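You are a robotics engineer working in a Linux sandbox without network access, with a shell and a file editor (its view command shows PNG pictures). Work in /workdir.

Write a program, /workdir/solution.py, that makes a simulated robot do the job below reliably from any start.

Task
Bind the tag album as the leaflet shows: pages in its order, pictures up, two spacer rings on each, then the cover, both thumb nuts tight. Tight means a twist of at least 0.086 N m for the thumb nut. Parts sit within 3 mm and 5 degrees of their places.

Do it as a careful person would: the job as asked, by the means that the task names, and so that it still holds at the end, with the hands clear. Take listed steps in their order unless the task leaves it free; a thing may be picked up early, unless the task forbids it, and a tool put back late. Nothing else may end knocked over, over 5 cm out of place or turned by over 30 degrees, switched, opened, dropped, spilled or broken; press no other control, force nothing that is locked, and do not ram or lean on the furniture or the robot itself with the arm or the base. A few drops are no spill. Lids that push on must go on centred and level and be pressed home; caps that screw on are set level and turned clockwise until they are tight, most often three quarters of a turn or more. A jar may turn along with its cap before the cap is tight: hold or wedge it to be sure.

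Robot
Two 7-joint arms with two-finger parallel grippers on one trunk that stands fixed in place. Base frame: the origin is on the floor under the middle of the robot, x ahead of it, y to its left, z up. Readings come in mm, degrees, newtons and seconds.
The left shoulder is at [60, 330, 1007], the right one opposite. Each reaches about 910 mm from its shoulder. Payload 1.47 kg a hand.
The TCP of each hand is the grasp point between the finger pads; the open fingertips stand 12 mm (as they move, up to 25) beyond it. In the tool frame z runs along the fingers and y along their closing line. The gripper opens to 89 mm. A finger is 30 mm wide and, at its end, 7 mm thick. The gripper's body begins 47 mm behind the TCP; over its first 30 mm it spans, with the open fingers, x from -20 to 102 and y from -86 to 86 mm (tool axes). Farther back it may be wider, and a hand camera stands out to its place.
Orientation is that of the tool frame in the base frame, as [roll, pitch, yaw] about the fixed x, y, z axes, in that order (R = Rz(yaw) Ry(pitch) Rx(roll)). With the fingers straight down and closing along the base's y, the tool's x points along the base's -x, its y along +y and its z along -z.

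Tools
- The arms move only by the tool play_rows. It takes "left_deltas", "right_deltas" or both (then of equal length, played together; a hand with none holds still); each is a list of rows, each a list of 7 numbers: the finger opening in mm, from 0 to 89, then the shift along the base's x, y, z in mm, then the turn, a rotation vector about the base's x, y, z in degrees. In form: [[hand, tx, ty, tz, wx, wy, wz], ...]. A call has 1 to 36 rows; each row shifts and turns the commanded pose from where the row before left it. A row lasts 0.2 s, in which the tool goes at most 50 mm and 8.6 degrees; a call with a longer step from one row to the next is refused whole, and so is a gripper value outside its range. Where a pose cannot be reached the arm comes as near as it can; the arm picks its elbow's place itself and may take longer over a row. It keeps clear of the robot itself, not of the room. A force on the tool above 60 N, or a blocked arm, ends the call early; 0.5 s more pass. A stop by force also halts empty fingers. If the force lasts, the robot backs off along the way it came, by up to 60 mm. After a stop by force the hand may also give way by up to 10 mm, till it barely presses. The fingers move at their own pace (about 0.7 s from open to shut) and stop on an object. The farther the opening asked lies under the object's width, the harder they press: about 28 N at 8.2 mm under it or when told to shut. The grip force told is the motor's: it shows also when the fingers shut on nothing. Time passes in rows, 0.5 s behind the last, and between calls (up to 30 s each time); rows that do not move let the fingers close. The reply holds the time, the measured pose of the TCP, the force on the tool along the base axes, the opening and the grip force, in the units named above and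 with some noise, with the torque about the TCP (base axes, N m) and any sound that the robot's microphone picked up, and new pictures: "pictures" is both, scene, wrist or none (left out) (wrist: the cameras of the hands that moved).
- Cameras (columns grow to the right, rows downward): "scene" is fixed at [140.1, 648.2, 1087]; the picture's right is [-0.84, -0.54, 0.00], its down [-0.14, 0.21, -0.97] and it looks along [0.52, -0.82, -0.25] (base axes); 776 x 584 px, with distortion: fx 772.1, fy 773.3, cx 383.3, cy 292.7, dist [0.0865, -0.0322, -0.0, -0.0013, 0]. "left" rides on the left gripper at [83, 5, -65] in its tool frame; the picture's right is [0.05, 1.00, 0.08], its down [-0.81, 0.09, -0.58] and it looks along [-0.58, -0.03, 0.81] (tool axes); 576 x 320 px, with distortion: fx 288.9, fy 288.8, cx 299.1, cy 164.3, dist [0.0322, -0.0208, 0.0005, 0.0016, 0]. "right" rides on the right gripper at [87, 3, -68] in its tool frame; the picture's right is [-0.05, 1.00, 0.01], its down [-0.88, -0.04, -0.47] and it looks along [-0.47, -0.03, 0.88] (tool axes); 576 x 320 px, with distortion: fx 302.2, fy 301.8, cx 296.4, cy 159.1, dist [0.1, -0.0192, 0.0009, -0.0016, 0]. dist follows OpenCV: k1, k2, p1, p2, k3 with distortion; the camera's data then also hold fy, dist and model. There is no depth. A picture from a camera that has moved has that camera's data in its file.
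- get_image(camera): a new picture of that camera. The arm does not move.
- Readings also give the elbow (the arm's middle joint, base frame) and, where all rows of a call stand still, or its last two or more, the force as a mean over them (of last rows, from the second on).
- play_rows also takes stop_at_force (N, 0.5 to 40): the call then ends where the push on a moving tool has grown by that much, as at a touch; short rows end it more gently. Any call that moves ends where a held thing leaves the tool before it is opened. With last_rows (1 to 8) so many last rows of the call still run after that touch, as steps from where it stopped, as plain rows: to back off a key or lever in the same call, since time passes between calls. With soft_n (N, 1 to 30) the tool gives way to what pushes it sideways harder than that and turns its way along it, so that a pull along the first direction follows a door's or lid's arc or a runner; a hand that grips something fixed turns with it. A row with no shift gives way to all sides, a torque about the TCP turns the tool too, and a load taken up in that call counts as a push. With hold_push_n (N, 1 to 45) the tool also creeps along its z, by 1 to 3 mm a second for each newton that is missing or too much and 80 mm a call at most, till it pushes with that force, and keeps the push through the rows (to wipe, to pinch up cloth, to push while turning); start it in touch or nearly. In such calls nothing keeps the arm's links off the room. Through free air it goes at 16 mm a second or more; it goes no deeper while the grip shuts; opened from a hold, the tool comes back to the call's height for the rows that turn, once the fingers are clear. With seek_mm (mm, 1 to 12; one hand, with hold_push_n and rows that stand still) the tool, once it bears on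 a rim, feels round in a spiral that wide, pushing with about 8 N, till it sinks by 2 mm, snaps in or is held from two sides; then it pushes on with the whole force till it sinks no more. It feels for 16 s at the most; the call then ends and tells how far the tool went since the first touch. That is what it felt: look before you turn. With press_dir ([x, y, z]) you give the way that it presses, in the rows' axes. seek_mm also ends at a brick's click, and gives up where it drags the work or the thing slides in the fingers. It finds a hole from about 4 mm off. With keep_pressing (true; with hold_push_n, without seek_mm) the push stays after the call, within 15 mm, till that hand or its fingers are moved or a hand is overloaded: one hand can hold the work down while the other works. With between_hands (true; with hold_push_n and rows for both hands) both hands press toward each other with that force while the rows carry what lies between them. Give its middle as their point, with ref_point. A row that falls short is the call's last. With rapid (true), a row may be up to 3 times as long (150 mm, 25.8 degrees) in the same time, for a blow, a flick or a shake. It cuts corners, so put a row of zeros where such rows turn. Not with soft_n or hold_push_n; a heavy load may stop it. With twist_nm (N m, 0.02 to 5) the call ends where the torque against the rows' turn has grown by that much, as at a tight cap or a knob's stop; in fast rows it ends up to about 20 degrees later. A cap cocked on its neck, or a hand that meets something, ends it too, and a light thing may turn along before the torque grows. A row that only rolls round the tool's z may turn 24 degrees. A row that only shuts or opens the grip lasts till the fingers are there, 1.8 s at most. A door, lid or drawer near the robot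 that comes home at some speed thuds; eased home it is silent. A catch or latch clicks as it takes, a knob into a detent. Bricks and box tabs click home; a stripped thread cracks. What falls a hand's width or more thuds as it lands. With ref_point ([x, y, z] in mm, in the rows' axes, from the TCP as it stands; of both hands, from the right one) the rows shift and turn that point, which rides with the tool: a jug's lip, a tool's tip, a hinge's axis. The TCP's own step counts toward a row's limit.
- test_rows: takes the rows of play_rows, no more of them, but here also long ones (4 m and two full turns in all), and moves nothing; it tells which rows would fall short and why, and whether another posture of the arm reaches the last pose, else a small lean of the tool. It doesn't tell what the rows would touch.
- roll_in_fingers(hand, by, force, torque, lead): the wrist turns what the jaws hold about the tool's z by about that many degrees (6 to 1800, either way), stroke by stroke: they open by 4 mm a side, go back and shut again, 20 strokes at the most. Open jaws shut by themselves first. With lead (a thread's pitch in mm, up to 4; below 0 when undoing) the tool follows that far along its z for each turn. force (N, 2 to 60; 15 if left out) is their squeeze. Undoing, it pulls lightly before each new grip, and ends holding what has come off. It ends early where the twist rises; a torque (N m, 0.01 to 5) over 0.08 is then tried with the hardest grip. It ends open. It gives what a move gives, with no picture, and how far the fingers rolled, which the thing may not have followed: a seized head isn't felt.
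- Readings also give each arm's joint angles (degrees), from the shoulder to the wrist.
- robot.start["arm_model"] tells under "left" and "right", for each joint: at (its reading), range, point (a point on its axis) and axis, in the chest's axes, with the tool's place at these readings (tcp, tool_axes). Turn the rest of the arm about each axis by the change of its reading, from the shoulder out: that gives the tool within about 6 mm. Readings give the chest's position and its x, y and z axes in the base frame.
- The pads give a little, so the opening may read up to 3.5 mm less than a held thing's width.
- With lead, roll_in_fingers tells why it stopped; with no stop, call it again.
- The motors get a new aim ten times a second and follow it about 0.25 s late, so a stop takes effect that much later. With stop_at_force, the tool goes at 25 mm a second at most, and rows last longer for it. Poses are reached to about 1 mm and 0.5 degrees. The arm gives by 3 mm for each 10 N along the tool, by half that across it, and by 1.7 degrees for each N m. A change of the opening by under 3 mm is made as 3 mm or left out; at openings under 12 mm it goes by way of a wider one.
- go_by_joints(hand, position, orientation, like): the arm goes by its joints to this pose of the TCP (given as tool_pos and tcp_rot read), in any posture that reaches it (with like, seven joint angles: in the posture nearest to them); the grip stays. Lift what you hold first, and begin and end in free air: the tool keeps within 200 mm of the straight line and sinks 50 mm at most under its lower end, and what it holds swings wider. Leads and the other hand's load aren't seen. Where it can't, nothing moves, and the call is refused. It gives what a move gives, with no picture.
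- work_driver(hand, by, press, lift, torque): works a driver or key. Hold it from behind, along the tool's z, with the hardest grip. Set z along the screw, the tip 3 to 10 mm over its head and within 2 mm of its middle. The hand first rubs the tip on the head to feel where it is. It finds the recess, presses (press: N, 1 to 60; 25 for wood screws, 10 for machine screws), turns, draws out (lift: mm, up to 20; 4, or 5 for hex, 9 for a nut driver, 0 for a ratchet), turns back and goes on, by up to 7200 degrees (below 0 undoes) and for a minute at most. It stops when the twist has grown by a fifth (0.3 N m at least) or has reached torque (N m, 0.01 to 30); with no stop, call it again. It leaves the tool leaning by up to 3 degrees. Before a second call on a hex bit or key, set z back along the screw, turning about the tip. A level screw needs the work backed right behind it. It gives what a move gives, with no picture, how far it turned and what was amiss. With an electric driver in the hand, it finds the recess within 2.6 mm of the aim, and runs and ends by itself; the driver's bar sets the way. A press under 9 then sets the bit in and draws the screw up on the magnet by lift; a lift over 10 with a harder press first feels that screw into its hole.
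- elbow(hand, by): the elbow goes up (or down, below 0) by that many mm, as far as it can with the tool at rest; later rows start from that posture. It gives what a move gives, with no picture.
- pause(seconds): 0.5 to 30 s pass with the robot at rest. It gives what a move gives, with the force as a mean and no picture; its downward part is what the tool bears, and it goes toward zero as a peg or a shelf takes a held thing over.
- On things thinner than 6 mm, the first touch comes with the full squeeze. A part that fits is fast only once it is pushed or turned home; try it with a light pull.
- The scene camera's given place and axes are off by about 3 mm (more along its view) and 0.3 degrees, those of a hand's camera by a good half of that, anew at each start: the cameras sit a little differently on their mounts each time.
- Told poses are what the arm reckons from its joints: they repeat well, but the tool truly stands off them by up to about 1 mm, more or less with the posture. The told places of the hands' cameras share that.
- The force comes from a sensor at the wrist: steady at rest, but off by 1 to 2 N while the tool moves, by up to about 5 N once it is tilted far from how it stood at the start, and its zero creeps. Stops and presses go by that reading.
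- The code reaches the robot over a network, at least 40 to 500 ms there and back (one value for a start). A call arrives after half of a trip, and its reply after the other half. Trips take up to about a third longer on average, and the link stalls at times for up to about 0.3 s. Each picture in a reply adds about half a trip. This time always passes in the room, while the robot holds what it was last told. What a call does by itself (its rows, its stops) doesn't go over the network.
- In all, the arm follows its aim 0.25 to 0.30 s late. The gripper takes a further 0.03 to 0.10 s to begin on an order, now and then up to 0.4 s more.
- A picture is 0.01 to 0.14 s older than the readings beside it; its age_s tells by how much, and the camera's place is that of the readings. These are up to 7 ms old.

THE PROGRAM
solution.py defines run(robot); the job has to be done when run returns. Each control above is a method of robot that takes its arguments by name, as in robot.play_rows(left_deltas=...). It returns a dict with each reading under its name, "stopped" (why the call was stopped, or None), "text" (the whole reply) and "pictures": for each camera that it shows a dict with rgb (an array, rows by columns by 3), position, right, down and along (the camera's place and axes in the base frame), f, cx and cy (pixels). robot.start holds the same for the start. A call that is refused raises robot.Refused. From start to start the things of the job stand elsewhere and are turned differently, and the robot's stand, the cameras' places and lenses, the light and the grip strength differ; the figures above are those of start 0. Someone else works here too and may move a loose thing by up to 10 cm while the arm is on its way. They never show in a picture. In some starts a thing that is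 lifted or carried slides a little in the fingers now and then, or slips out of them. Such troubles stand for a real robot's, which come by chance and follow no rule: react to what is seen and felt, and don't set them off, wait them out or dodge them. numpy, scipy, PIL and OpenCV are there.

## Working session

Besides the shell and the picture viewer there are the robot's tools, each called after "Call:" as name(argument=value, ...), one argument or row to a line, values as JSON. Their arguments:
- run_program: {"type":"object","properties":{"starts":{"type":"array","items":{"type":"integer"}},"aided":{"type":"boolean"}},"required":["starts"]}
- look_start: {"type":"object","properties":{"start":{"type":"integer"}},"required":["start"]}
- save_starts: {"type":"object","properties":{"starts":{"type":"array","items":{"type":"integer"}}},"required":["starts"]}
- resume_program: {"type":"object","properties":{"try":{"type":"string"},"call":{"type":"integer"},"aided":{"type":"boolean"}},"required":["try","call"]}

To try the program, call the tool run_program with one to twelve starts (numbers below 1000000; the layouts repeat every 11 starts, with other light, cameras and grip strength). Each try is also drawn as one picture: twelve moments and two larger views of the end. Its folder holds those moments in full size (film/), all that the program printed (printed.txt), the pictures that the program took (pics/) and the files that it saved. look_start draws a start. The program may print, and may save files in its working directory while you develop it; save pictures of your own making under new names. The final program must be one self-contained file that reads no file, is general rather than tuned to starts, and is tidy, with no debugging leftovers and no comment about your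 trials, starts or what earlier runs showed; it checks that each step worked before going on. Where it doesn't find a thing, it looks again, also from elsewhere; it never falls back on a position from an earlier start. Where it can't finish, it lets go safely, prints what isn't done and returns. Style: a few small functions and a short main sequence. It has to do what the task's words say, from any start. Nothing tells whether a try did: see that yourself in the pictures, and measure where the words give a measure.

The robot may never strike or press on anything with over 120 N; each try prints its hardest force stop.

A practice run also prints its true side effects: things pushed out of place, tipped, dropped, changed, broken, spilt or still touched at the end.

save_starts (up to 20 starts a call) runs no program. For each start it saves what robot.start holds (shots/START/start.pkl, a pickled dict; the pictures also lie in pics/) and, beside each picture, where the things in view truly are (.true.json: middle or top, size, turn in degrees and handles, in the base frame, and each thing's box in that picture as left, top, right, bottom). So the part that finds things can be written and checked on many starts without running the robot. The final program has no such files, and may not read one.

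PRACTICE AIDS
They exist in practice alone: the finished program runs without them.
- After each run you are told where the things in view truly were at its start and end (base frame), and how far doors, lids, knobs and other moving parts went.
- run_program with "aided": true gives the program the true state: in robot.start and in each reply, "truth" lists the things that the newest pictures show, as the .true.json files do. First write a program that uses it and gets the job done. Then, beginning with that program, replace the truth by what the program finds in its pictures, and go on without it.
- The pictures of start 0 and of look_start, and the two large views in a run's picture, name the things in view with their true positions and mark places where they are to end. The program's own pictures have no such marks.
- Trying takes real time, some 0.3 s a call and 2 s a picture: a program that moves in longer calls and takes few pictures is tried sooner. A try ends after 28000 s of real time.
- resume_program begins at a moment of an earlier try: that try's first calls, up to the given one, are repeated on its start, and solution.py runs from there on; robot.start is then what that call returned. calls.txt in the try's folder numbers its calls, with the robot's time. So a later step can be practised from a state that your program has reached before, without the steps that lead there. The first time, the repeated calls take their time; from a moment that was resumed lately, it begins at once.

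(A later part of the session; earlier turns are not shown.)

View /workdir/tmp/m.png

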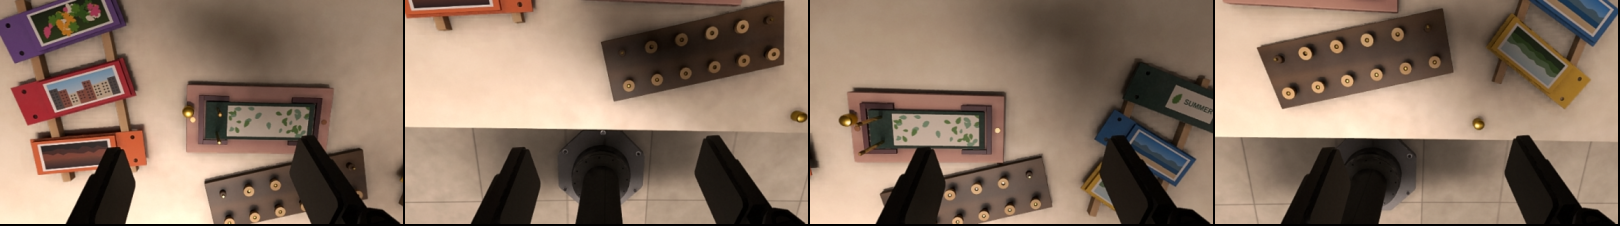

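```bash
cd /workdir && cat build.sh && wc -l src/*.py && cat src/a_core.py src/a2_arm.py
```

```text
cd /workdir && cat src/a_core.py src/a2_arm.py src/b_see.py src/c_plan.py src/d_act.py src/z_dev.py > solution.py && python -m py_compile solution.py && wc -l solution.py
  167 src/a2_arm.py
  228 src/a_core.py
  252 src/b_see.py
  256 src/c_plan.py
   73 src/core0.py
  315 src/d_act.py
   21 src/exp1.py
   27 src/exp2.py
   19 src/exp3.py
   14 src/exp4.py
   20 src/exp5.py
  194 src/old_a_core.py
  135 src/old_b_see.py
   58 src/z_dev.py
 1779 total
"""Binds the tag album: five pages with two spacer rings on each, the front cover and two thumb nuts."""
from contextlib import suppress
from functools import cached_property
from itertools import product

import cv2
import numpy as np
from numpy.linalg import inv, norm
from scipy import ndimage
from scipy.spatial.transform import Rotation

UP = np.array([0.0, 0.0, 1.0])
TOO_COSTLY = 10


class Trouble(Exception):
    """A step did not work out."""


class OutOfReach(Trouble):
    """No grasp will do."""


class NotThere(Trouble):
    """A part does not show where it was expected."""


# ---------------------------------------------------------------- geometry (mm, degrees, 4 x 4 poses)

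def wrap(angle):
    return (angle + 180) % 360 - 180


def azimuth(v):
    return np.degrees(np.arctan2(v[1], v[0]))


def apart(a, b):
    """The distance as seen from above."""
    return norm((a - b)[..., :2], axis=-1)


def toward(angle):
    a = np.radians(angle)
    return np.stack([np.cos(a), np.sin(a), 0 * a], -1)


def pose(at=(0, 0, 0), turn=(0, 0, 0)):
    T = np.eye(4)
    T[:3, :3] = cv2.Rodrigues(np.radians(np.asarray(turn, float)))[0]
    T[:3, 3] = at
    return T


def turn_of(T):
    return Rotation.from_matrix(T[:3, :3]).as_rotvec(degrees=True)


def carry(T, points):
    return np.asarray(points, float) @ T[:3, :3].T + T[:3, 3]


def about(point, turn):
    return pose(point, turn) @ pose(-point)


def tilt(T):
    return np.degrees(np.arccos(np.clip(T[2, 2], -1, 1)))


def raised(T, by):
    return pose(UP * by) @ T


def attitude(heading, pitch=0, roll=0):
    """Fingers down with the camera on the side of the heading; pitch lifts the camera."""
    return pose(turn=UP * heading) @ pose(turn=(roll, 0, 0)) @ pose(turn=(0, -pitch, 0)) @ np.diag([1.0, -1, -1, 1])


def lean_and_heading(T):
    axis = np.cross(-UP, T[:3, 2])
    lean = axis / max(norm(axis), 1e-9) * np.degrees(np.arctan2(norm(axis), -T[2, 2]))
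    return lean, azimuth((pose(turn=-lean) @ T)[:3, 0])


def on_level(eye, point, z):
    """Where the ray from the eye through the point meets the level z."""
    return eye + (point - eye) * (z - eye[2]) / (point - eye)[..., 2:]


def grid(xs, ys, zs):
    return np.array(list(product(xs, ys, zs)), float)


def oblong(start, end, width, *zs):
    return grid((start, end), (-width / 2, width / 2), zs)


def box(low, high):
    return grid(*np.linspace(low, high, 5).T)


def circles(*radius_and_z):
    return np.vstack([toward(np.arange(0, 360, 10)) * radius + UP * z for radius, z in radius_and_z])


def ramp(value, fine, limit):
    """A cost that is 0 up to the fine value and TOO_COSTLY at the limit."""
    return TOO_COSTLY * np.maximum((value - fine) / (limit - fine), 0) ** 2


# ---------------------------------------------------------------- the kit
# The figures hold for a kit of size 1; the size of the kit at hand is measured. A card's x points to its
# holes. Cards and rings have their origin in the underside, a nut in its middle, with the hole toward -z.

LEAFLET = ["blue page", "orange page", "purple page", "yellow page", "red page"]
HOLES = grid([62.7], (-17.8, 17.8), [0])
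COVER, SHEET, PAGE, RING, NUT, POST, RAIL = 5, 1.5, 6.7, 5.1, 13.6, 52, 12.3
BODIES = {
    **dict.fromkeys(["back cover", "front cover"], [oblong(-79.2, 79.2, 55.3, 0, COVER)]),
    **dict.fromkeys(LEAFLET, [oblong(-77.4, 77.4, 53.6, 0, SHEET), oblong(-73.7, 39.5, 47.7, PAGE)]),
    "ring": [circles((8, 0), (8, RING))],
    "nut": [circles((8.2, -NUT / 2), (8.2, 5.2), (7.4, NUT / 2))],
}
# Convex bodies whose outlines show in pictures, each with how it differs from its surroundings, if that is known.
LIGHTER, DARKER, YELLOWER = (0.33, 0.33, 0.33), (-0.33, -0.33, -0.33), (0.4, 0.4, -0.8)
LOOKS = {
    "back cover": [(oblong(-70.8, 48.3, 46.2, COVER), LIGHTER)],
    "front cover": [(oblong(-57.2, 17.8, 34, COVER), LIGHTER)],
    **dict.fromkeys(LEAFLET, [(oblong(-65.1, 32.35, 39.7, PAGE), LIGHTER)]),
    "ring": [(circles((8, RING)), None), (circles((2.9, RING)), DARKER)],
    "nut": [(BODIES["nut"][0], YELLOWER), (circles((2.5, -NUT / 2)), DARKER)],
}
# A card's colour against the white of its panel, and how light the picture in that panel is.
TINTS = {"blue page": (0.47, 0.72, 1, 0.56), "orange page": (1, 0.57, 0.3, 0.34), "red page": (1, 0.37, 0.32, 0.7),
         "purple page": (0.82, 0.61, 1, 0.5), "yellow page": (1, 0.86, 0.35, 0.62), "cover": (0.79, 1, 0.96, 0.98)}


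class Part:
    def __init__(self, name, place, size, views=()):
        self.name, self.pose, self.size, self.views = name, place, size, views
        self.looks = [(body * size, polarity) for body, polarity in LOOKS[name]]
        self.body = np.vstack(BODIES[name]) * size
        self.width = np.ptp(self.body[:, 1])
        self.round = name in ("ring", "nut")

    @property
    def at(self):
        return self.pose[:3, 3]

    @property
    def on_its_side(self):
        return 45 < tilt(self.pose) < 135

    @property
    def corners(self):
        return carry(self.pose, self.body)


# ---------------------------------------------------------------- cameras and arms

def tip_length(opening):
    """How far the fingertips stand beyond the TCP."""
    return np.interp(opening, [0, 16, 30, 42, 54, 62, 70, 89], [24.8, 25.3, 25, 24.1, 22.5, 20.9, 18.7, 12.5])


def hand_points(opening):
    """Points on the fingers and on the front of the gripper, its camera and the wrist, in the tool frame."""
    tip, half = tip_length(opening), opening / 2
    finger = np.vstack([grid(np.linspace(-x, x, 7), (half + 1, half + thick), [tip - back]) for x, thick, back in
                        ((13, 7.4, 0), (15.5, 7.4, 2), (15.5, 7.4, 8), (15.5, 8, 16), (15.5, 10, 25), (15.5, 12, 36),
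                         (15.5, 18, 43), (15.5, 24, 50))])
    return np.vstack([finger, finger * (1, -1, 1), grid(range(-20, 21, 10), range(-80, 81, 10), [-47]),
                      grid(range(30, 103, 6), range(-30, 31, 6), [-47]),
                      grid([-45], range(-40, 41, 10), range(-160, -89, 10))])


class View:
    """A picture from a hand's camera, with the means to look up points of the room in it."""

    def __init__(self, arm, picture):
        self.arm, self.picture, self.tool, self.opening = arm, picture, arm.tool, arm.width
        self.told = pose(picture["position"])
        self.told[:3, :3] = np.column_stack([picture[k] for k in ("right", "down", "along")])
        self.white = np.percentile(picture["rgb"][::4, ::4], 75, axis=(0, 1)) + 1

    @property
    def camera(self):
        return self.told @ self.arm.mount_error

    @property
    def eye(self):
        return self.camera[:3, 3]

    @cached_property
    def image(self):
        self.image = cv2.GaussianBlur(np.float32(self.picture["rgb"]), (0, 0), 0.6)
        half, tip = self.opening / 2, tip_length(self.opening)
        finger = np.r_[grid((-16, 17), (half, half + 9), [tip + 1]), grid((-16, 17), (half, half + 24), [-25])]
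        for side in (1, -1):
            self.hide(carry(self.tool, finger * (1, side, 1)))
        return self.image

    def hide(self, points):
        cv2.fillConvexPoly(self.image, cv2.convexHull(np.int32(self.pixels(points).round())), (np.nan,) * 3)

    def pixels(self, points):
        p = carry(inv(self.camera), points)
        x, y = np.moveaxis(np.clip(p[..., :2] / np.maximum(p[..., 2:], 1), -4, 4), -1, 0)
        lens, r = self.picture, np.minimum(x * x + y * y, 2.2)
        k1, k2, p1, p2, k3 = lens.get("dist", np.zeros(5))
        gain = np.polyval([k3, k2, k1, 1], r)
        u = x * gain + 2 * p1 * x * y + p2 * (r + 2 * x * x)
        v = y * gain + 2 * p2 * x * y + p1 * (r + 2 * y * y)
        return np.stack([u * lens["f"] + lens["cx"], v * lens.get("fy", lens["f"]) + lens["cy"]], -1)

    def sample(self, pixels):
        """Colours at a grid of pixels; NaN outside the picture and where it is hidden."""
        return cv2.remap(self.image, np.float32(pixels), None, cv2.INTER_LINEAR, borderValue=(np.nan,) * 3)

    def colours(self, points):
        return self.sample(self.pixels(points.reshape(-1, *points.shape[-2:]))).reshape(points.shape)

    def tint(self, points, rank=50):
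        return np.percentile(self.colours(points), rank, axis=0) / self.white + 0.01

    def shows(self, points):
        return np.isfinite(self.colours(points)).all()


class Arm:
    def __init__(self, robot, name):
        self.robot, self.name, self.reply = robot, name, robot.start
        self.side = 1 if name == "left" else -1
        self.shoulder = np.add(robot.start["chest position"], robot.start["arm_model"][name]["point"][0])
        self.home = pose(self.shoulder + (460, 150 * self.side, 0)) @ attitude(0, 10)
        self.aim, self.grip, self.mount_error = self.tool, self.width, np.eye(4)
        self.mount = inv(self.tool) @ View(self, robot.start["pictures"][name]).told
        self.clear_level = self.held = self.hold = self.taken_at = None

    def read(self, what):
        return np.array(self.reply[f"{self.name}_{what}"], float)

    @property
    def tool(self):
        turn = Rotation.from_euler("xyz", self.read("tcp_rot"), degrees=True)
        return pose(self.read("tool_pos"), turn.as_rotvec(degrees=True))

    @property
    def width(self):
        return float(self.read("width"))

    def outward(self, point):
        return azimuth(point - self.shoulder)

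    def distance(self, point):
        return apart(point, self.shoulder)

    def posture(self, T):
        """For poses of the tool: how much farther the arm could stretch, and how its wrist is bent and twisted."""
        span = np.einsum("...i,...ij", self.shoulder - T[..., :3, 3], T[..., :3, :3])
        span = span - span * (76, 76, 0) / norm(span[..., :2], axis=-1, keepdims=True) + UP * 246.8
        length = norm(span, axis=-1, keepdims=True)
        elbow = 0.55 * span + T[..., 2, :3] * np.sqrt(np.maximum(298 ** 2 - (0.46 * length) ** 2, 0))
        x, y, z = np.moveaxis(-elbow, -1, 0)
        return 647.5 - length[..., 0], azimuth((z, np.hypot(x, y))), abs(azimuth((x, y)))

    def strain(self, T):
        slack, bend, twist = self.posture(T)
        return ramp(slack, 22, 2) + ramp(bend, 50, 22) + ramp(twist, 112, 155)

    def wrist_turn(self, T):
        """The heading counted from the middle of the last joint's range."""
        return wrap(lean_and_heading(T)[1] - self.outward(T[:3, 3]))

    def way(self, start, goal, step):
        """Poses from the start to the goal that turn the way round which the wrist can go."""
        ends = [np.r_[T[:3, 3], lean_and_heading(T)[0], self.outward(T[:3, 3]) + self.wrist_turn(T)]
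                for T in (start, goal)]
        change = ends[1] - ends[0]
        count = int(max(norm(change[:3]) / step, (norm(change[3:6]) + abs(change[6])) / min(step, 8))) + 1
        return [pose(c[:3], c[3:6]) @ attitude(c[6]) for c in np.linspace(*ends, count + 1)[1:]]

    def play(self, path, pictures="none", **options):
        """Plays a row for each opening and pose of the path; returns whether a stop has ended it."""
        rows = []
        for grip, T in path:
            rows.append(np.r_[grip, (T - self.aim)[:3, 3], turn_of(T @ inv(self.aim))].round(6).tolist())
            self.grip, self.aim = grip, T
        while rows:
            part, rows = rows[:36], rows[36:]
            self.reply = self.robot.play_rows(**{f"{self.name}_deltas": part}, **options,
                                              pictures="none" if rows else pictures)
            if self.held and not -8 < self.width - self.held.width < 3:
                lost, self.held, self.aim = self.held, None, self.tool
                raise Trouble(f"the {lost.name} is not in the hand")
            if self.reply["stopped"] or "out of reach" in self.reply["text"]:
                self.aim = self.tool
                if not (self.reply["stopped"] and options.keys() & {"stop_at_force", "twist_nm"}):
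                    raise Trouble(f"the {self.name} arm was stopped on its way")
                return True
        if norm((self.aim - self.tool)[:3, 3]) > 4:
            self.aim = self.tool
        return False

    def move(self, *goals, grip=None, step=35, rest=0, **options):
        grip, poses = self.grip if grip is None else float(np.clip(grip, 0, 89)), [self.aim]
        for goal in goals:
            poses += self.way(poses[-1], goal, step)
        return self.play([(grip, T) for T in poses[1:] + poses[-1:] * max(rest, not goals)], **options)

    def unwind(self):
        """Goes home by the joints, into the posture with the elbow up."""
        at, turn = self.home[:3, 3], Rotation.from_matrix(self.home[:3, :3]).as_euler("xyz", degrees=True)
        like = np.array([-self.side * self.outward(at), 15, 0, 105, 0, 60, self.side * self.wrist_turn(self.home)])
        self.reply = self.robot.go_by_joints(hand=self.name, position=at.tolist(), orientation=turn.tolist(),
                                             like=like.tolist())
        self.aim = self.home

    def hovering(self, T):
        """The pose, raised if need be till the hand and what it holds are clear above all things."""
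        points = hand_points(self.grip)
        if self.held:
            points = np.r_[points, carry(self.hold, self.held.body)]
        return raised(T, max(self.clear_level - carry(T, points)[:, 2].min(), 0))

    def route(self, goal):
        """Poses that lead straight up, across within the arm's reach, and straight down to the goal."""
        if norm((goal - self.aim)[:2, 3]) < 6 and norm(turn_of(goal @ inv(self.aim))) < 6:
            return [goal]
        start, end = self.hovering(self.aim), self.hovering(goal)
        across = [self.hovering(T) for T in self.way(start, end, 35)[2:-1:3]]
        return [start, *(pose(toward(self.outward(T[:3, 3])) * min(self.posture(T)[0] - 10, 0)) @ T for T in across),
                end, goal]

    def settle(self, goal, point):
        """Comes down onto the goal, and again with a better aim, till the point that rides with the tool is right."""
        self.move(*self.route(raised(goal, 4)))
        aim = goal
        for _ in range(4):
            self.move(raised(aim, 4), aim, step=4.5, rest=1)
            miss = goal @ inv(self.tool)
            dbg('settle', carry(miss, point) - point, turn_of(miss))
            if norm((carry(miss, point) - point) * (1, 1, 0.4)) < 0.45:
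                return
            aim = miss @ aim

    def feel(self, shift, step=1.5):
        """Moves on gently; returns how far short of the whole shift a touch has stopped it."""
        goal = pose(shift) @ self.tool
        self.move(pose(shift) @ self.aim, step=step, stop_at_force=3)
        return (goal - self.tool)[:3, 3] @ shift / norm(shift) if self.reply["stopped"] else 0

    def press(self, T, shift=0):
        """Presses the fingertips on what they touch in the pose, and drags it by the shift and no farther."""
        self.move(*self.route(raised(T, 10)))
        self.move(raised(T, 4), step=2, rest=3)
        goal, push = self.tool[:3, 3] + shift, dict(hold_push_n=6, press_dir=[0, 0, -1], keep_pressing=True)
        self.move(rest=6, **push)
        if abs(self.tool - T)[2, 3] > 8:
            raise Trouble(f"there is nothing under the {self.name} hand")
        for _ in range(2):
            self.move(pose((goal - self.tool[:3, 3]) * (1, 1, 0)) @ self.aim, step=3, rest=3, **push)

    def rise(self):
        self.move(raised(self.aim, 15), step=5)
        self.move(self.hovering(self.aim))

    def look(self, *goals, **options):
        self.move(*goals, rest=2, pictures="wrist", **options)
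        return View(self, self.reply["pictures"][self.name])

    def sighting(self, point, T, ray):
        """The pose, shifted sideways till the camera sees the point along the ray of the tool frame."""
        eye = (T @ self.mount @ self.mount_error)[:3, 3]
        return pose(point - on_level(eye, eye + T[:3, :3] @ ray, point[2])) @ T

    def unseen(self, points, poses, opening):
        """For each pose of the tool, the share of the points that would be outside the picture or hidden."""
        view = View(self, self.robot.start["pictures"][self.name])
        view.tool, view.told, view.opening = np.eye(4), self.mount, opening
        if self.held:
            view.hide(carry(self.hold, self.held.body * 1.05))
        return np.isnan(view.colours(np.array([carry(inv(T), points) for T in poses]))).mean((1, 2))

    def study(self, points, T, grip=None):
        """Two views of the points with the tool turned as in the pose, so that the arm's own errors cancel there."""
        rays = grid(np.linspace(-0.2, -0.95, 6), np.linspace(-0.9, 0.9, 13), [1])
        poses = np.array([self.sighting(points.mean(0), self.hovering(T), ray) for ray in rays])
        steep, unseen = -rays @ T[2, :3] / norm(rays, axis=1), self.unseen(points, poses, grip or self.width)
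        cost = self.strain(poses) + ramp(steep, 1, 0.3) + ramp(norm(rays - (-0.43, 0, 1), axis=1), 0, 2) + 10 * unseen
        pairs = cost + cost[:, None] + ramp(norm(rays - rays[:, None], axis=2), 0.7, 0)
        chosen = poses[list(np.unravel_index(pairs.argmin(), pairs.shape))]
        dbg('study', *rays[list(np.unravel_index(pairs.argmin(), pairs.shape))], pairs.min(), unseen[list(np.unravel_index(pairs.argmin(), pairs.shape))])
        return [self.look(*self.route(T), grip=grip) for T in sorted(chosen, key=lambda T: norm(T - self.aim))]
```

```bash
cd /workdir && cat src/b_see.py
```

```text
# ---------------------------------------------------------------- fitting shapes to pictures

def outline(view, T, body):
    """Points along the outline that a convex body has in the view, their pixels and outward normals."""
    p = carry(inv(view.camera) @ T, body)
    loop = cv2.convexHull(np.float32(p[:, :2] / np.maximum(p[:, 2:], 1)), returnPoints=False).ravel()
    corners = body[np.r_[loop, loop[0]]]
    run = np.r_[0, np.cumsum(norm(np.diff(view.pixels(carry(T, corners)), axis=0), axis=1))]
    marks = np.linspace(0, run[-1], int(np.clip(run[-1] / 2, 8, 300)))
    points = np.stack([np.interp(marks, run, c) for c in corners.T], -1)
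    normals = np.diff(view.pixels(carry(T, points)), axis=0)[:, ::-1] * (1, -1)
    points = (points[1:] + points[:-1]) / 2
    return points, view.pixels(carry(T, points)), normals / (norm(normals, axis=1, keepdims=True) + 1e-9)


def edges(view, pixels, normals, polarity, reach):
    """The nearest clear edge along each normal, and its contrast from 0 to 1 (NaN where out of sight)."""
    steps = np.arange(-reach - 1, reach + 1.1, 0.5)
    profile = view.sample(pixels[:, None] + normals[:, None] * steps[:, None])
    change = (profile[:, :-2] - profile[:, 2:]) / (profile.mean((1, 2), keepdims=True) + 15)
    strength = change @ polarity if polarity else norm(change, axis=2) / 1.7
    before, here, after, steps = strength[:, :-2], strength[:, 1:-1], strength[:, 2:], steps[2:-2]
    peaks = (here * (here > before) * (here >= after)).clip(0)
    best = np.arange(len(here)), np.argmax(peaks / (1 + (steps / reach) ** 2), axis=1)
    nudge = (after - before)[best] / np.maximum(2 * here - before - after, 1e-6)[best] / 4
    offset = steps[best[1]] + np.nan_to_num(nudge).clip(-0.25, 0.25)
    return pixels + normals * offset[:, None], np.minimum(peaks[best] / 0.08, 1)


def fit(views, shape, start, give, reaches=(6, 3, 2, 1.5)):
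    """Moves a shape from the start until its outlines lie on the edges in the views.

    give tells how far it may be off: in x, y and z, about these axes, and in scale.
    Returns its pose, the share of its outlines that is matched, and its scale.
    """
    give, x = np.pad(np.array(give, float), (0, 7 - len(give))), np.zeros(7)

    def placed(x):
        return start @ pose(give[:3] * x[:3], give[3:6] * x[3:6]), 1 + give[6] * x[6]

    def misses(x):
        T, scale = placed(x)
        return np.concatenate([((view.pixels(carry(T, points * scale)) - found) * normals).sum(1)
                               for view, points, normals, found, _ in matches])

    for reach in reaches:
        (T, scale), matches = placed(x), []
        for view, (body, polarity) in product(views, shape):
            if np.ptp(body[:, 2]) or carry(inv(T), view.eye)[2] * body[0, 2] > body[0, 2] ** 2:
                points, pixels, normals = outline(view, T, body * scale)
                matches.append((view, points / scale, normals, *edges(view, pixels, normals, polarity, reach)))
        contrast, miss, step = np.concatenate([m[4] for m in matches]), misses(x), np.zeros(7)
        slopes = np.stack([(misses(x + d) - miss) * 100 if d @ give else 0 * miss for d in np.eye(7) / 100], -1)
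        for tolerance in reach * np.array([2, 1, 0.5, 0.3, 0.3]):
            weighted = slopes.T * np.nan_to_num(contrast) ** 2 / (1 + ((miss + slopes @ step) / tolerance) ** 2)
            step = -np.linalg.solve(weighted @ slopes + 4 * np.eye(7), weighted @ miss + 4 * x)
        x = x + step
    matched = np.nansum(np.minimum(2 * contrast, 1) * (abs(miss + slopes @ step) < 0.8))
    T, scale = placed(x)
    return T, matched / max(np.isfinite(contrast).sum(), 0.3 * len(contrast)), scale


def calibrate(views):
    """Finds how a camera truly sits on its hand from where its views show the open fingertips."""
    first = views[0]
    blend = View(first.arm, first.picture)
    blend.image = cv2.GaussianBlur(np.float32(np.mean([view.picture["rgb"] for view in views], 0)), (0, 0), 0.6)
    tip = np.vstack([grid((-x, x), first.opening / 2 + np.array([0.6, 7.4]), [z])
                     for x, z in ((15.5, 0), (15.5, 9.3), (14.8, 11), (13, 11.8))])
    fingers = [(tip, DARKER), (tip * (1, -1, 1), DARKER)]
    seen, matched, _ = fit([blend], fingers, first.tool, (4, 4, 4), (20, 12, 6, 3, 2, 1.5))
    if matched < 0.4:
        raise Trouble(f"the {first.arm.name} camera does not show its fingers")
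    first.arm.mount_error = inv(first.told) @ first.tool @ inv(seen) @ first.camera


# ---------------------------------------------------------------- finding the parts

def from_above(view, z):
    """The picture laid onto the level z: its colours, the places of its cells and their spacing."""
    middle = on_level(view.eye, view.eye + view.camera[:3, 2], z)
    cell = norm(middle - view.eye) / 300
    places = middle + cell * np.dstack([*np.mgrid[-300:301, -300:301], np.zeros((601, 601))])
    return view.colours(places), places, cell


def white_panels(view):
    """Light oblongs in the view, each as pose, length and width on a level 300 mm below the camera."""
    image, places, cell = from_above(view, view.eye[2] - 300)
    white = np.nan_to_num((image / view.white).min(2), nan=9)
    for level in np.geomspace(0.2, 1.2, 14):
        for contour in cv2.findContours(np.uint8(white > level), cv2.RETR_LIST, cv2.CHAIN_APPROX_SIMPLE)[0]:
            area = -cv2.contourArea(contour, True) * cell ** 2
            if 1600 < area < 9000:
                centre, (a, b), angle = cv2.minAreaRect(np.float32(places[contour[:, 0, 1], contour[:, 0, 0], :2]))
                if area > 0.93 * a * b and 2 < max(a, b) / min(a, b) < 2.75:
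                    yield pose((*centre, places[0, 0, 2]), UP * (angle + 90 * (b > a))), max(a, b), min(a, b)


def card_sightings(view):
    """Each card in the view: its name, the way from the camera to it if it were of size 1, and its heading."""
    for panel, length, width in white_panels(view):
        def tint(xs, ys=(-0.2, 0, 0.2), rank=50):
            return view.tint(carry(panel, grid(xs, ys, [0]) * (length, width, 0)), rank)

        along = np.linspace(-0.4, 0.4, 15)
        white, margin = tint(along, (-0.47, -0.45, -0.43, 0.43, 0.45, 0.47), 75), tint((-0.55, -0.54, 0.54, 0.55))
        looks = np.r_[margin / white / (margin / white).max(), tint(along)[1] / white[1]]
        name = min(TINTS, key=lambda name: norm(looks - TINTS[name]))
        if not norm(looks - TINTS[name]) < 0.5:
            continue
        if name == "cover":
            name = "back cover" if length > 2.37 * width else "front cover"
        card, (inset, _) = BODIES[name][0], LOOKS[name][0]
        middle, span = inset.mean(0), np.ptp(inset[:, 0])
        hole_end = (card[:, 0].max() - middle[0] - np.array([4, 6, 8])) / span
        ahead, behind = (np.nan_to_num(norm(np.log(tint(end * hole_end) / margin)), nan=0.5) for end in (1, -1))
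        if abs(ahead - behind) > 0.2:
            panel = panel @ pose(turn=UP * 180 * (behind < ahead))
            yield name, (panel[:3, 3] - view.eye) * span / length - panel[:3, :3] @ middle, azimuth(panel[:3, 0])


def find_cards(views):
    """The cards that the views show, by name; all have the size at which the views agree on their places."""
    seen = {name: {} for name in LOOKS}
    for view in views:
        for name, way, heading in card_sightings(view):
            seen[name][view] = way, heading
    sizes = [norm(a.eye - b.eye) / norm(sightings[a][0] - sightings[b][0]) for sightings in seen.values()
             for a, b in product(sightings, repeat=2) if norm(a.eye - b.eye) > 50]
    if not sizes:
        raise Trouble("no cards are in sight")
    size, fitted = np.median(sizes), {}
    for name, sightings in seen.items():
        guesses = [pose(view.eye + size * way, UP * heading) for view, (way, heading) in sightings.items()]
        fits = [fit(list(sightings), Part(name, guess, size).looks, guess, (5, 5, 5, 2, 2, 3, 0.02))
                for guess in guesses if guess[:, 0] @ sum(guesses)[:, 0] > 0.5]
        if fits:
            fitted[name] = max(fits, key=lambda result: result[1])
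    size *= np.median([scale for _, _, scale in fitted.values()])
    return {name: Part(name, T, size) for name, (T, matched, _) in fitted.items() if matched > 0.3}


def roundness(view, z, radius):
    """How clearly the view shows a circle of about that radius round each place on the level z."""
    image, places, cell = from_above(view, z)
    slope = np.gradient(image, axis=0) + 1j * np.gradient(image, axis=1)
    grain = np.nan_to_num((slope ** 2).mean(2) * (image.mean(2) + 15) ** -2)
    grain /= abs(grain) + 0.03 ** 2
    around = (np.arange(-20, 21)[:, None] + 1j * np.arange(-20, 21)) * cell
    rim = np.exp(-((abs(around) - radius) / 1.2) ** 2 + 2j * np.angle(around))
    return sum(cv2.filter2D(np.float32(f(grain)), -1, f(rim)) for f in (np.real, np.imag)) / abs(rim).sum(), places


def round_spots(views, table, top, size):
    """Places between the two levels where the views agree on something round, and how clearly; the clearest first."""
    z = table + 15
    maps = {view: roundness(view, z, 8.4 * size) for view in views}
    spots = np.array([[on_level(view.eye, place, level) for level in np.arange(table + 3, top, 3)]
                      for view, (score, places) in maps.items()
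                      for place in places[(score > 0.42) & (score == ndimage.maximum_filter(score, 13))]])
    total, weights, kept = 0, 0.05, []
    for view, (score, places) in maps.items() if len(spots) else ():
        cells = (on_level(view.eye, spots, z) - places[0, 0]) / np.ptp(places[:2, 0, 0])
        weight = ((spots - view.eye)[..., 2] / norm(spots - view.eye, axis=2)) ** 10
        weight *= np.isfinite(view.colours(spots[:, :, None] + circles((9, 0))[::6])).all((2, 3))
        total += weight * ndimage.map_coordinates(ndimage.maximum_filter(score, 3), cells.T[:2], order=1).T
        weights += weight
    for clear, ray in sorted(zip(total / weights, spots), key=lambda pair: -pair[0].max()):
        if clear.max() > 0.42 and all(apart(ray[clear.argmax()], spot) > 14 for spot, _ in kept):
            kept.append((ray[clear.argmax()], clear.max()))
    return kept


def colouring(views, spot):
    """Of the thing at the spot: how pale it is (brass less than wood, all else more), and how yellow it stands out."""
    steep = sorted((view for view in views if view.shows(spot + circles((7, 0)))), key=lambda v: norm(v.eye - spot))
    inside, outside = (np.vstack([view.colours(spot + points) / view.white + 0.01 for view in steep[:3]]).T
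                       for points in (circles((4, 0), (6, 0)), circles((14, 0))))
    green, blue = inside[1:] / inside[0]
    return (np.percentile(blue, 20) + 3 * max(abs(np.median(green) - 0.83) - 0.17, 0),
            np.log(np.median(green / blue) / np.nanmedian(outside[1] / outside[2])))


def find_round_parts(views, spots, size, wood):
    """The rings among the spots, and what may be nuts, the likeliest first; wood is the paleness of a ring."""
    rings, nuts = [], []
    for spot, clear in spots:
        pale, yellow = colouring(views, spot)
        brassy = clear - max(pale / wood, 0.6) + min(yellow, 0.25)
        if clear > 0.66 and 0.78 < pale / wood < 1.4:
            rings.append(Part("ring", pose(spot - UP * RING), size))
        elif brassy > -0.05:
            nuts.append((brassy, Part("nut", pose(spot - UP * 3), size)))
    return rings, [nut for _, nut in sorted(nuts, key=lambda pair: -pair[0])]


def refit(views, part):
    """Corrects the pose of a part from close views."""
    if part.round:
        starts, turns = [raised(part.pose, by) for by in (0, -4, 4)], [20 * part.on_its_side]
    else:
        starts, turns = [part.pose @ pose((by, 0, 0)) for by in (0, -7, 7)], [3, 3, 3]
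    fits = [fit(views, part.looks, start, [4, 4, 4, *turns], reaches)
            for start in starts for reaches in ((5, 3, 2, 1.5), (14, 9, 5, 3, 2, 1.5))]
    best = max(matched for _, matched, _ in fits)
    T = next(T for T, matched, _ in fits if matched > best - 0.03)
    dbg('refit', part.name, round(best, 2), (T - part.pose)[:3, 3], turn_of(inv(part.pose) @ T), [v.id for v in views], T[:3, 3]); FITS.append((part.name, part.size, T, best, [v.id for v in views]))
    if best < 0.55:
        raise NotThere(f"the {part.name} is not where it should be")
    part.pose, part.views = T, views


def read_nut(views, nut):
    """Finds out whether a nut stands or lies, and which end has the hole."""
    starts = [pose(nut.at + UP * by, (turn, 0, 0)) for by in (-4, 0, 4) for turn in (0, 180)]
    starts += [pose(nut.at, UP * heading) @ pose(turn=(0, 90, 0)) for heading in range(0, 360, 30)]
    nut.pose = max((fit(views, nut.looks, start, (4, 4, 4, 20 * (abs(start[2, 2]) < 0.5)), (10, 6, 4, 3, 2, 1.5))
                    for start in starts), key=lambda result: result[1])[0]
    hole_in_top = 0
    for view in views:
        facing = nut.pose[:3, 2] @ (view.eye - nut.at) / norm(view.eye - nut.at)
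        middle, rim = (view.tint(carry(nut.pose, circles((radius, np.sign(facing) * NUT / 2)) * nut.size), 25).sum()
                       for radius in (1.3, 4.8))
        hole_in_top += np.nan_to_num(0.9 - middle / rim).clip(-0.15, 0.3) * facing ** 3
    if hole_in_top > 0:
        nut.pose = nut.pose @ pose(turn=(0, 180, 0))
    dbg('read_nut', nut.at, nut.pose[:3, 2], hole_in_top)
    refit(views, nut)


def roughness(views, points):
    """How much the colour varies among the points in the nearest view that shows them."""
    for view in sorted(views, key=lambda view: norm(view.eye - points[0]))[:4]:
        if view.shows(points):
            return np.ptp(np.log(view.colours(points) + 15), axis=0).max()
    return 1


def rail_heading(card, cards, heading):
    """The direction, near that heading, in which the rails under the card run on between the cards."""
    for view, other in product(card.views, cards):
        view.hide(carry(other.pose, other.body * 1.1))

    def sharpness(angle):
        patch = carry(pose(card.at, UP * angle), grid(range(-80, 50, 2), range(-70, 70, 2), [0]).reshape(-1, 70, 3))
        across = np.vstack([np.diff(np.log(view.colours(patch) + 15), axis=1) for view in card.views])
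        return np.sum(np.nansum(across.clip(-0.15, 0.15), axis=0) ** 2)

    return max(heading + np.arange(-35, 36), key=sharpness)
```

```bash
cd /workdir && cat src/c_plan.py
```

```text
# ---------------------------------------------------------------- what lies where

class Bench:
    """The arms and what they know of the things on the table."""

    def __init__(self, robot):
        self.arms = [Arm(robot, "left"), Arm(robot, "right")]
        self.size = self.table = self.extent = self.wood = self.album = self.threaded = None
        self.cards, self.rings, self.nuts, self.views, self.bumps = {}, [], [], [], []
        self.bound, self.skew, self.surveys = [("back cover", pose())], 0, 0
        self.wanted, self.duds = np.zeros(3), []

    @property
    def top(self):
        """The uppermost card of the album and its place in it."""
        name, place = [(name, place) for name, place in self.bound if name in self.cards][-1]
        return self.cards[name], place

    @property
    def loose_cards(self):
        return [card for card in self.cards.values() if card.name not in dict(self.bound)]

    @property
    def hinge(self):
        return HOLES.mean(0) * self.size

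    @property
    def tips(self):
        return carry(self.album, (HOLES + UP * POST) * self.size)

    @property
    def turner(self):
        """The arm on the side of the posts."""
        return self.arms[int(self.album[1, 0] < 0)]

    def nearest(self, point):
        return min(self.arms, key=lambda arm: arm.distance(point))

    def aside(self, point):
        """How far the point is from the album's middle; under 100 on the album."""
        return norm(carry(inv(self.album), point) * (1, 2, 0))

    def park(self, but=None):
        for arm in self.arms:
            if arm is not but and norm(arm.aim - arm.home) > 1:
                arm.move(*arm.route(arm.home))

    def survey(self):
        """Looks over the whole table, from other places each time, and finds all parts."""
        views, offset = [], 30 * toward(137 * self.surveys) * (self.surveys > 0)
        self.surveys += 1
        for arm in self.arms:
            arm.unwind()
        for arm in self.arms:
            for x, y in ((2, 2), (1, 2), (0, 2), (0, 1), (0, 0), (1, 0), (1, 1), (2, 1), (2, 0)):
                point = offset + (890 - 150 * x, arm.side * (90 + 190 * y), arm.shoulder[2] - 250)
                T = pose(point + UP * (186 + 11 * x)) @ attitude(0, 36 - 9 * x)
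                views.append(arm.look(arm.sighting(point, T, (-0.4, 0, 1)), grip=89))
            arm.move(arm.home)
            if self.album is None:
                calibrate(views[-9:])
        self.take_stock(views)

    def take_stock(self, views):
        cards = find_cards(views)
        top = [name for name, _ in self.bound if name not in ("ring", "nut")][-1]
        if top not in cards:
            if self.album is None:
                raise Trouble("the back cover is not in sight")
            cards[top] = self.cards[top]
        if self.album is None:
            self.size, self.table = cards[top].size, np.median([card.at[2] for card in cards.values()]) - RAIL
        for arm in self.arms:
            arm.clear_level = self.table + 85
        self.views = views
        self.cards = {name: Part(name, card.pose, self.size, views) for name, card in cards.items()}
        self.follow_top()
        spots = [(spot, clear) for spot, clear in round_spots(views, self.table, cards[top].at[2] + 26, self.size)
                 if apart(self.tips, spot).min() > 12 and (spot[2] < self.table + 35 or self.aside(spot) < 100)]
        self.wood = self.wood or np.median([colouring(views, spot)[0] for spot, _ in spots[:9]])
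        rings, nuts = find_round_parts(views, spots, self.size, self.wood)
        rings.sort(key=lambda ring: self.aside(ring.at))
        self.rings, self.nuts = (sorted(parts, key=lambda part: sum(apart(part.at, dud) < 8 for dud in self.duds))
                                 for parts in (rings, nuts))
        if self.extent is None:
            corners = np.vstack([part.corners for part in [*cards.values(), *rings]])
            self.extent = cv2.convexHull(np.float32(corners[:, :2]))
        dbg('stock', self.size, self.table, {n: c.at for n, c in self.cards.items()}, len(self.rings), [n.at for n in self.nuts])

    def follow_top(self):
        card, place = self.top
        self.album = card.pose @ about(self.hinge, -UP * self.skew) @ inv(place)

    def find_posts(self, views):
        """Corrects the pose of the album from close views of its top card and its posts."""
        refit(views, self.top[0])
        self.follow_top()
        foot = self.top[1][2, 3] / self.size + PAGE
        post = circles((2, foot), (2, POST - 3), (1.3, POST))
        old = self.album
        self.album, m, _ = fit(views, [((post + hole) * self.size, None) for hole in HOLES], self.album,
                         (0.5, 0.5, 0.3), (3, 2, 1.5))
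        dbg('posts', m, (inv(old) @ self.album)[:3, 3], carry(self.album, self.hinge + UP * POST * self.size), azimuth(self.album[:3, 0]), self.album[:2, 2] * 57.3)

    def relief(self, without):
        """A function that tells for poses of the tool how far some points that ride with it are above all things."""
        solids = [tip + circles((3.5, 0)) for tip in self.tips if apart(tip, without.at) > 4]
        solids += [carry(self.album, oblong(-101, 101, 100, 0))] + self.bumps
        solids += [ring.at + circles((30, -7)) for ring in self.rings]
        parts = [Part(name, self.album @ place, self.size) for name, place in self.bound]
        for part in parts + self.loose_cards + self.rings + self.nuts[:2]:
            solids += [carry(part.pose, body * self.size) for body in BODIES[part.name] if part is not without]
        ground = np.full((1600, 1200), self.table, np.float32)
        for solid in sorted(solids, key=lambda solid: solid[:, 2].max()):
            hull = cv2.convexHull(np.int32(solid[:, :2] + (0, 800)))
            cv2.fillConvexPoly(ground, hull, max(solid[:, 2].max(), self.table))
        ground = cv2.blur(cv2.dilate(ground, np.ones((5, 5))), (5, 5))

        def gap(T, points):
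            x, y, z = np.moveaxis(T[..., :3, :3] @ points.T + T[..., :3, 3:], -2, 0)
            return (z - ground[np.int32(y + 800).clip(0, 1599), np.int32(x).clip(0, 1199)]).min(-1)

        return gap

    def free_spots(self, part, T, headings=range(0, 360, 15)):
        """The pose, turned by the headings, at the best bare places on the table for the part, with their costs."""
        patch = carry(pose(turn=UP * np.mean(headings)), box(part.body.min(0) - 18, part.body.max(0) + 18) * (1, 1, 0))
        patch = np.unique(np.vstack(patch[::5] + patch[::5, None]).round() / 2, axis=0)
        arm = self.turner if part.round else self.nearest(self.album[:3, 3])
        spots = [(roughness(self.views, patch + spot), ramp(arm.distance(spot), 600, 800), spot)
                 for spot in grid(range(450, 850, 20), range(-400, 401, 20), [self.table])
                 if cv2.pointPolygonTest(self.extent, tuple(spot[:2]), False) > 0
                 and all(apart(patch + spot, nut.at).min() > 15 for nut in self.nuts[:2] if nut is not part)]
        bare = min(rough for rough, _, _ in spots) + 0.2
        return [(pose(spot, UP * heading) @ T, cost)
                for rough, cost, spot in spots if rough < bare for heading in headings]


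# ---------------------------------------------------------------- choosing a grasp

ENTRY = 6


def card_grasps(bench, card):
    """Poses of the tool in the card's frame that pinch its long edges, with their costs."""
    edge, tip = BODIES[card.name][0][:, 2].max() * card.size, tip_length(card.width)
    depths = {7.5: 0, 4.5: 1, edge - 2: 7}
    for along in np.arange(-42, 31, 6) * card.size:
        beside = [grid(along + np.arange(-19, 20), [side * (card.width / 2 + 6)], [0]) for side in (1, -1)]
        rails = max(roughness(card.views, carry(card.pose, line)) for line in beside)
        for heading, pitch, roll, depth in product((0, 180), range(-20, 41, 5), (-7, 0, 7), depths):
            sink = depth - 13 * abs(np.sin(np.radians(pitch))) + card.width / 2 * abs(np.radians(roll))
            yield (pose((along, 0, edge)) @ attitude(heading, pitch, roll) @ pose(UP * (sink - tip)),
                   8 * min(rails, 0.5) + ((along + 6) / 40) ** 2 + (pitch / 35) ** 2 + abs(roll) / 7 + depths[depth])


def round_grasp(part, pitch, depth, back=0):
    """The pose of the tool in a level frame at the part whose fingers reach that deep below its top."""
    angle = np.radians(pitch)
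    lowest = (tip_length(part.width) - 2.5) * np.cos(angle) + 13 * abs(np.sin(angle)) + 2.5
    return pose((back, 0, part.corners[:, 2].max() - part.at[2] - depth + lowest)) @ attitude(0, pitch)


def round_grasps(part, pitches=range(0, 46, 5)):
    depths = (8, 4) if part.name == "ring" else (11, 6)
    return [(round_grasp(part, pitch, depth), (pitch / 30) ** 2 + 2 * (depth < depths[0]))
            for pitch in pitches for depth in depths]


def spun(at):
    return [pose(at, UP * heading) for heading in range(0, 360, 15)]


def plan(bench, arms, part, starts, grasps, goals):
    """The easiest way to take the part at one of its starts to one of its goals: the arm and its two poses."""
    gap, points = bench.relief(part), np.r_[hand_points(part.width + 9), hand_points(part.width)[:224]]
    (grasps, grasp_costs), (goals, goal_costs) = (map(np.array, zip(*pairs)) for pairs in (grasps, goals))
    tools, ways = np.r_[starts, goals][:, None] @ grasps, []
    lifted = tools.copy()
    lifted[..., 2, 3] = arms[0].clear_level + 25
    for arm in arms:
        cost = arm.strain(lifted)
        within = cost < 2 * TOO_COSTLY
        cost[within] += ramp(gap(tools[within], points), 2.5, -0.5)
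        picks, puts = cost[:len(starts)], cost[len(starts):] + goal_costs[:, None]
        total = picks.min(0) + puts.min(0) + grasp_costs
        best = total.argmin()
        ways.append((total[best], arm, starts[picks[:, best].argmin()] @ grasps[best],
                     goals[puts[:, best].argmin()] @ grasps[best]))
        plan.info[arm.name] = (picks[:, best].min(), puts[:, best].min(), grasp_costs[best], goal_costs[puts[:, best].argmin()])
    cost, arm, pick, put = min(ways, key=lambda way: way[0])
    G = inv(part.pose) @ pick
    dbg('plan', part.name, part.at.round(), arm.name, round(cost, 1), np.array(plan.info[arm.name]).round(1), 'G', G[:3, 3].round(), np.degrees(np.arcsin(G[2, :2])).round(), round(azimuth(G[:3, 0])),
        'post', np.round(arm.posture(pick)), np.round(arm.posture(put)), 'gap', gap(pick, points).round(1), gap(put, points).round(1), 'tilt', round(tilt(put @ inv(G))))
    if cost > 2 * TOO_COSTLY:
        raise OutOfReach(f"there is no way to take the {part.name}")
    return arm, pick, put


def plan_stroke(bench, place, least_pitch):
    """The pitch and the headings of a clockwise stroke on the nut at that place."""
    arm, strokes = bench.turner, []
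    headings = azimuth(bench.album[:3, 0]) - 97 * arm.side + np.arange(50, -51, -5)
    for pitch in range(least_pitch, 41, 5):
        tools = [pose((bench.album @ place)[:3, 3] + UP * 50) @ attitude(heading, pitch) for heading in headings]
        strokes.append((pitch, headings[arm.strain(np.array(tools)) < 2]))
    pitch, headings = max(strokes, key=lambda stroke: min(len(stroke[1]), 14))
    if len(headings) < 5:
        raise OutOfReach("the posts are too far off to turn a nut")
    return pitch, headings


def plan_binding(bench, part, place):
    """Plans to carry a part to where it has just gone onto the posts above its place."""
    onto = bench.album @ pose((*place[:2, 3], POST * bench.size - part.body[:, 2].min() - ENTRY))
    if part.name == "ring":
        return plan(bench, bench.arms, part, spun(part.at), round_grasps(part), [(T, 0) for T in spun(onto[:3, 3])])
    if part.name == "nut":
        pitch, headings = plan_stroke(bench, place, 10)
        goal = pose(onto[:3, 3], UP * headings[0])
        return plan(bench, [bench.turner], part, spun(part.at), round_grasps(part, [pitch]), [(goal, 0)])
    goals = [(onto @ about(bench.hinge, (roll, lift, 0)), (roll / 4.5) ** 2 + (lift / 4.5) ** 2)
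             for roll, lift in product((-7, -3.5, 0, 3.5, 7), (0, 4))]
    return plan(bench, bench.arms, part, [part.pose], card_grasps(bench, part), goals)


def plan_relay(bench, card):
    """Plans to lay a card on the table where the arm that is nearer to the album can take it."""
    goals = bench.free_spots(card, pose(UP * 10), azimuth(bench.album[:3, 0]) + np.array([-10, 0, 10]))
    return plan(bench, bench.arms, card, [card.pose], card_grasps(bench, card), [(T, cost + 12) for T, cost in goals])


def plan_nut_move(bench, nut, tip):
    """Plans to carry a nut to a bare spot, and either to tip its hole a quarter turn down or to lay it handier."""
    starts = [pose(nut.at, UP * azimuth(nut.pose[:3, 2]))] if nut.on_its_side else spun(nut.at)
    if tip:
        grasps = [(round_grasp(nut, -12, np.ptp(nut.corners[:, 2]) - above, 10), above - 2) for above in (2, 4)]
        goals = bench.free_spots(nut, pose(UP * 11 * nut.size, (0, -68, 0)))
    elif nut.on_its_side:
        grasps = [(turn @ T, cost) for turn in spun(np.zeros(3))[::6] for T, cost in round_grasps(nut)]
        goals = bench.free_spots(nut, pose(UP * 8), range(-60, 61, 15))
    else:
        grasps, goals = round_grasps(nut), bench.free_spots(nut, pose(UP * 7))
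    return plan(bench, bench.arms, nut, starts, grasps, goals)


def plan_return(bench, arm):
    """The pose in which to let go of the held part: a card where it was taken, a ring or nut at a bare spot."""
    if not arm.held.round:
        return arm.taken_at
    start = pose(carry(arm.aim, arm.hold[:3, 3]))
    goals = bench.free_spots(arm.held, pose(UP * 7))
    return plan(bench, [arm], arm.held, [start], [(inv(start) @ arm.aim, 0)], goals)[2]
plan.info = {}
```

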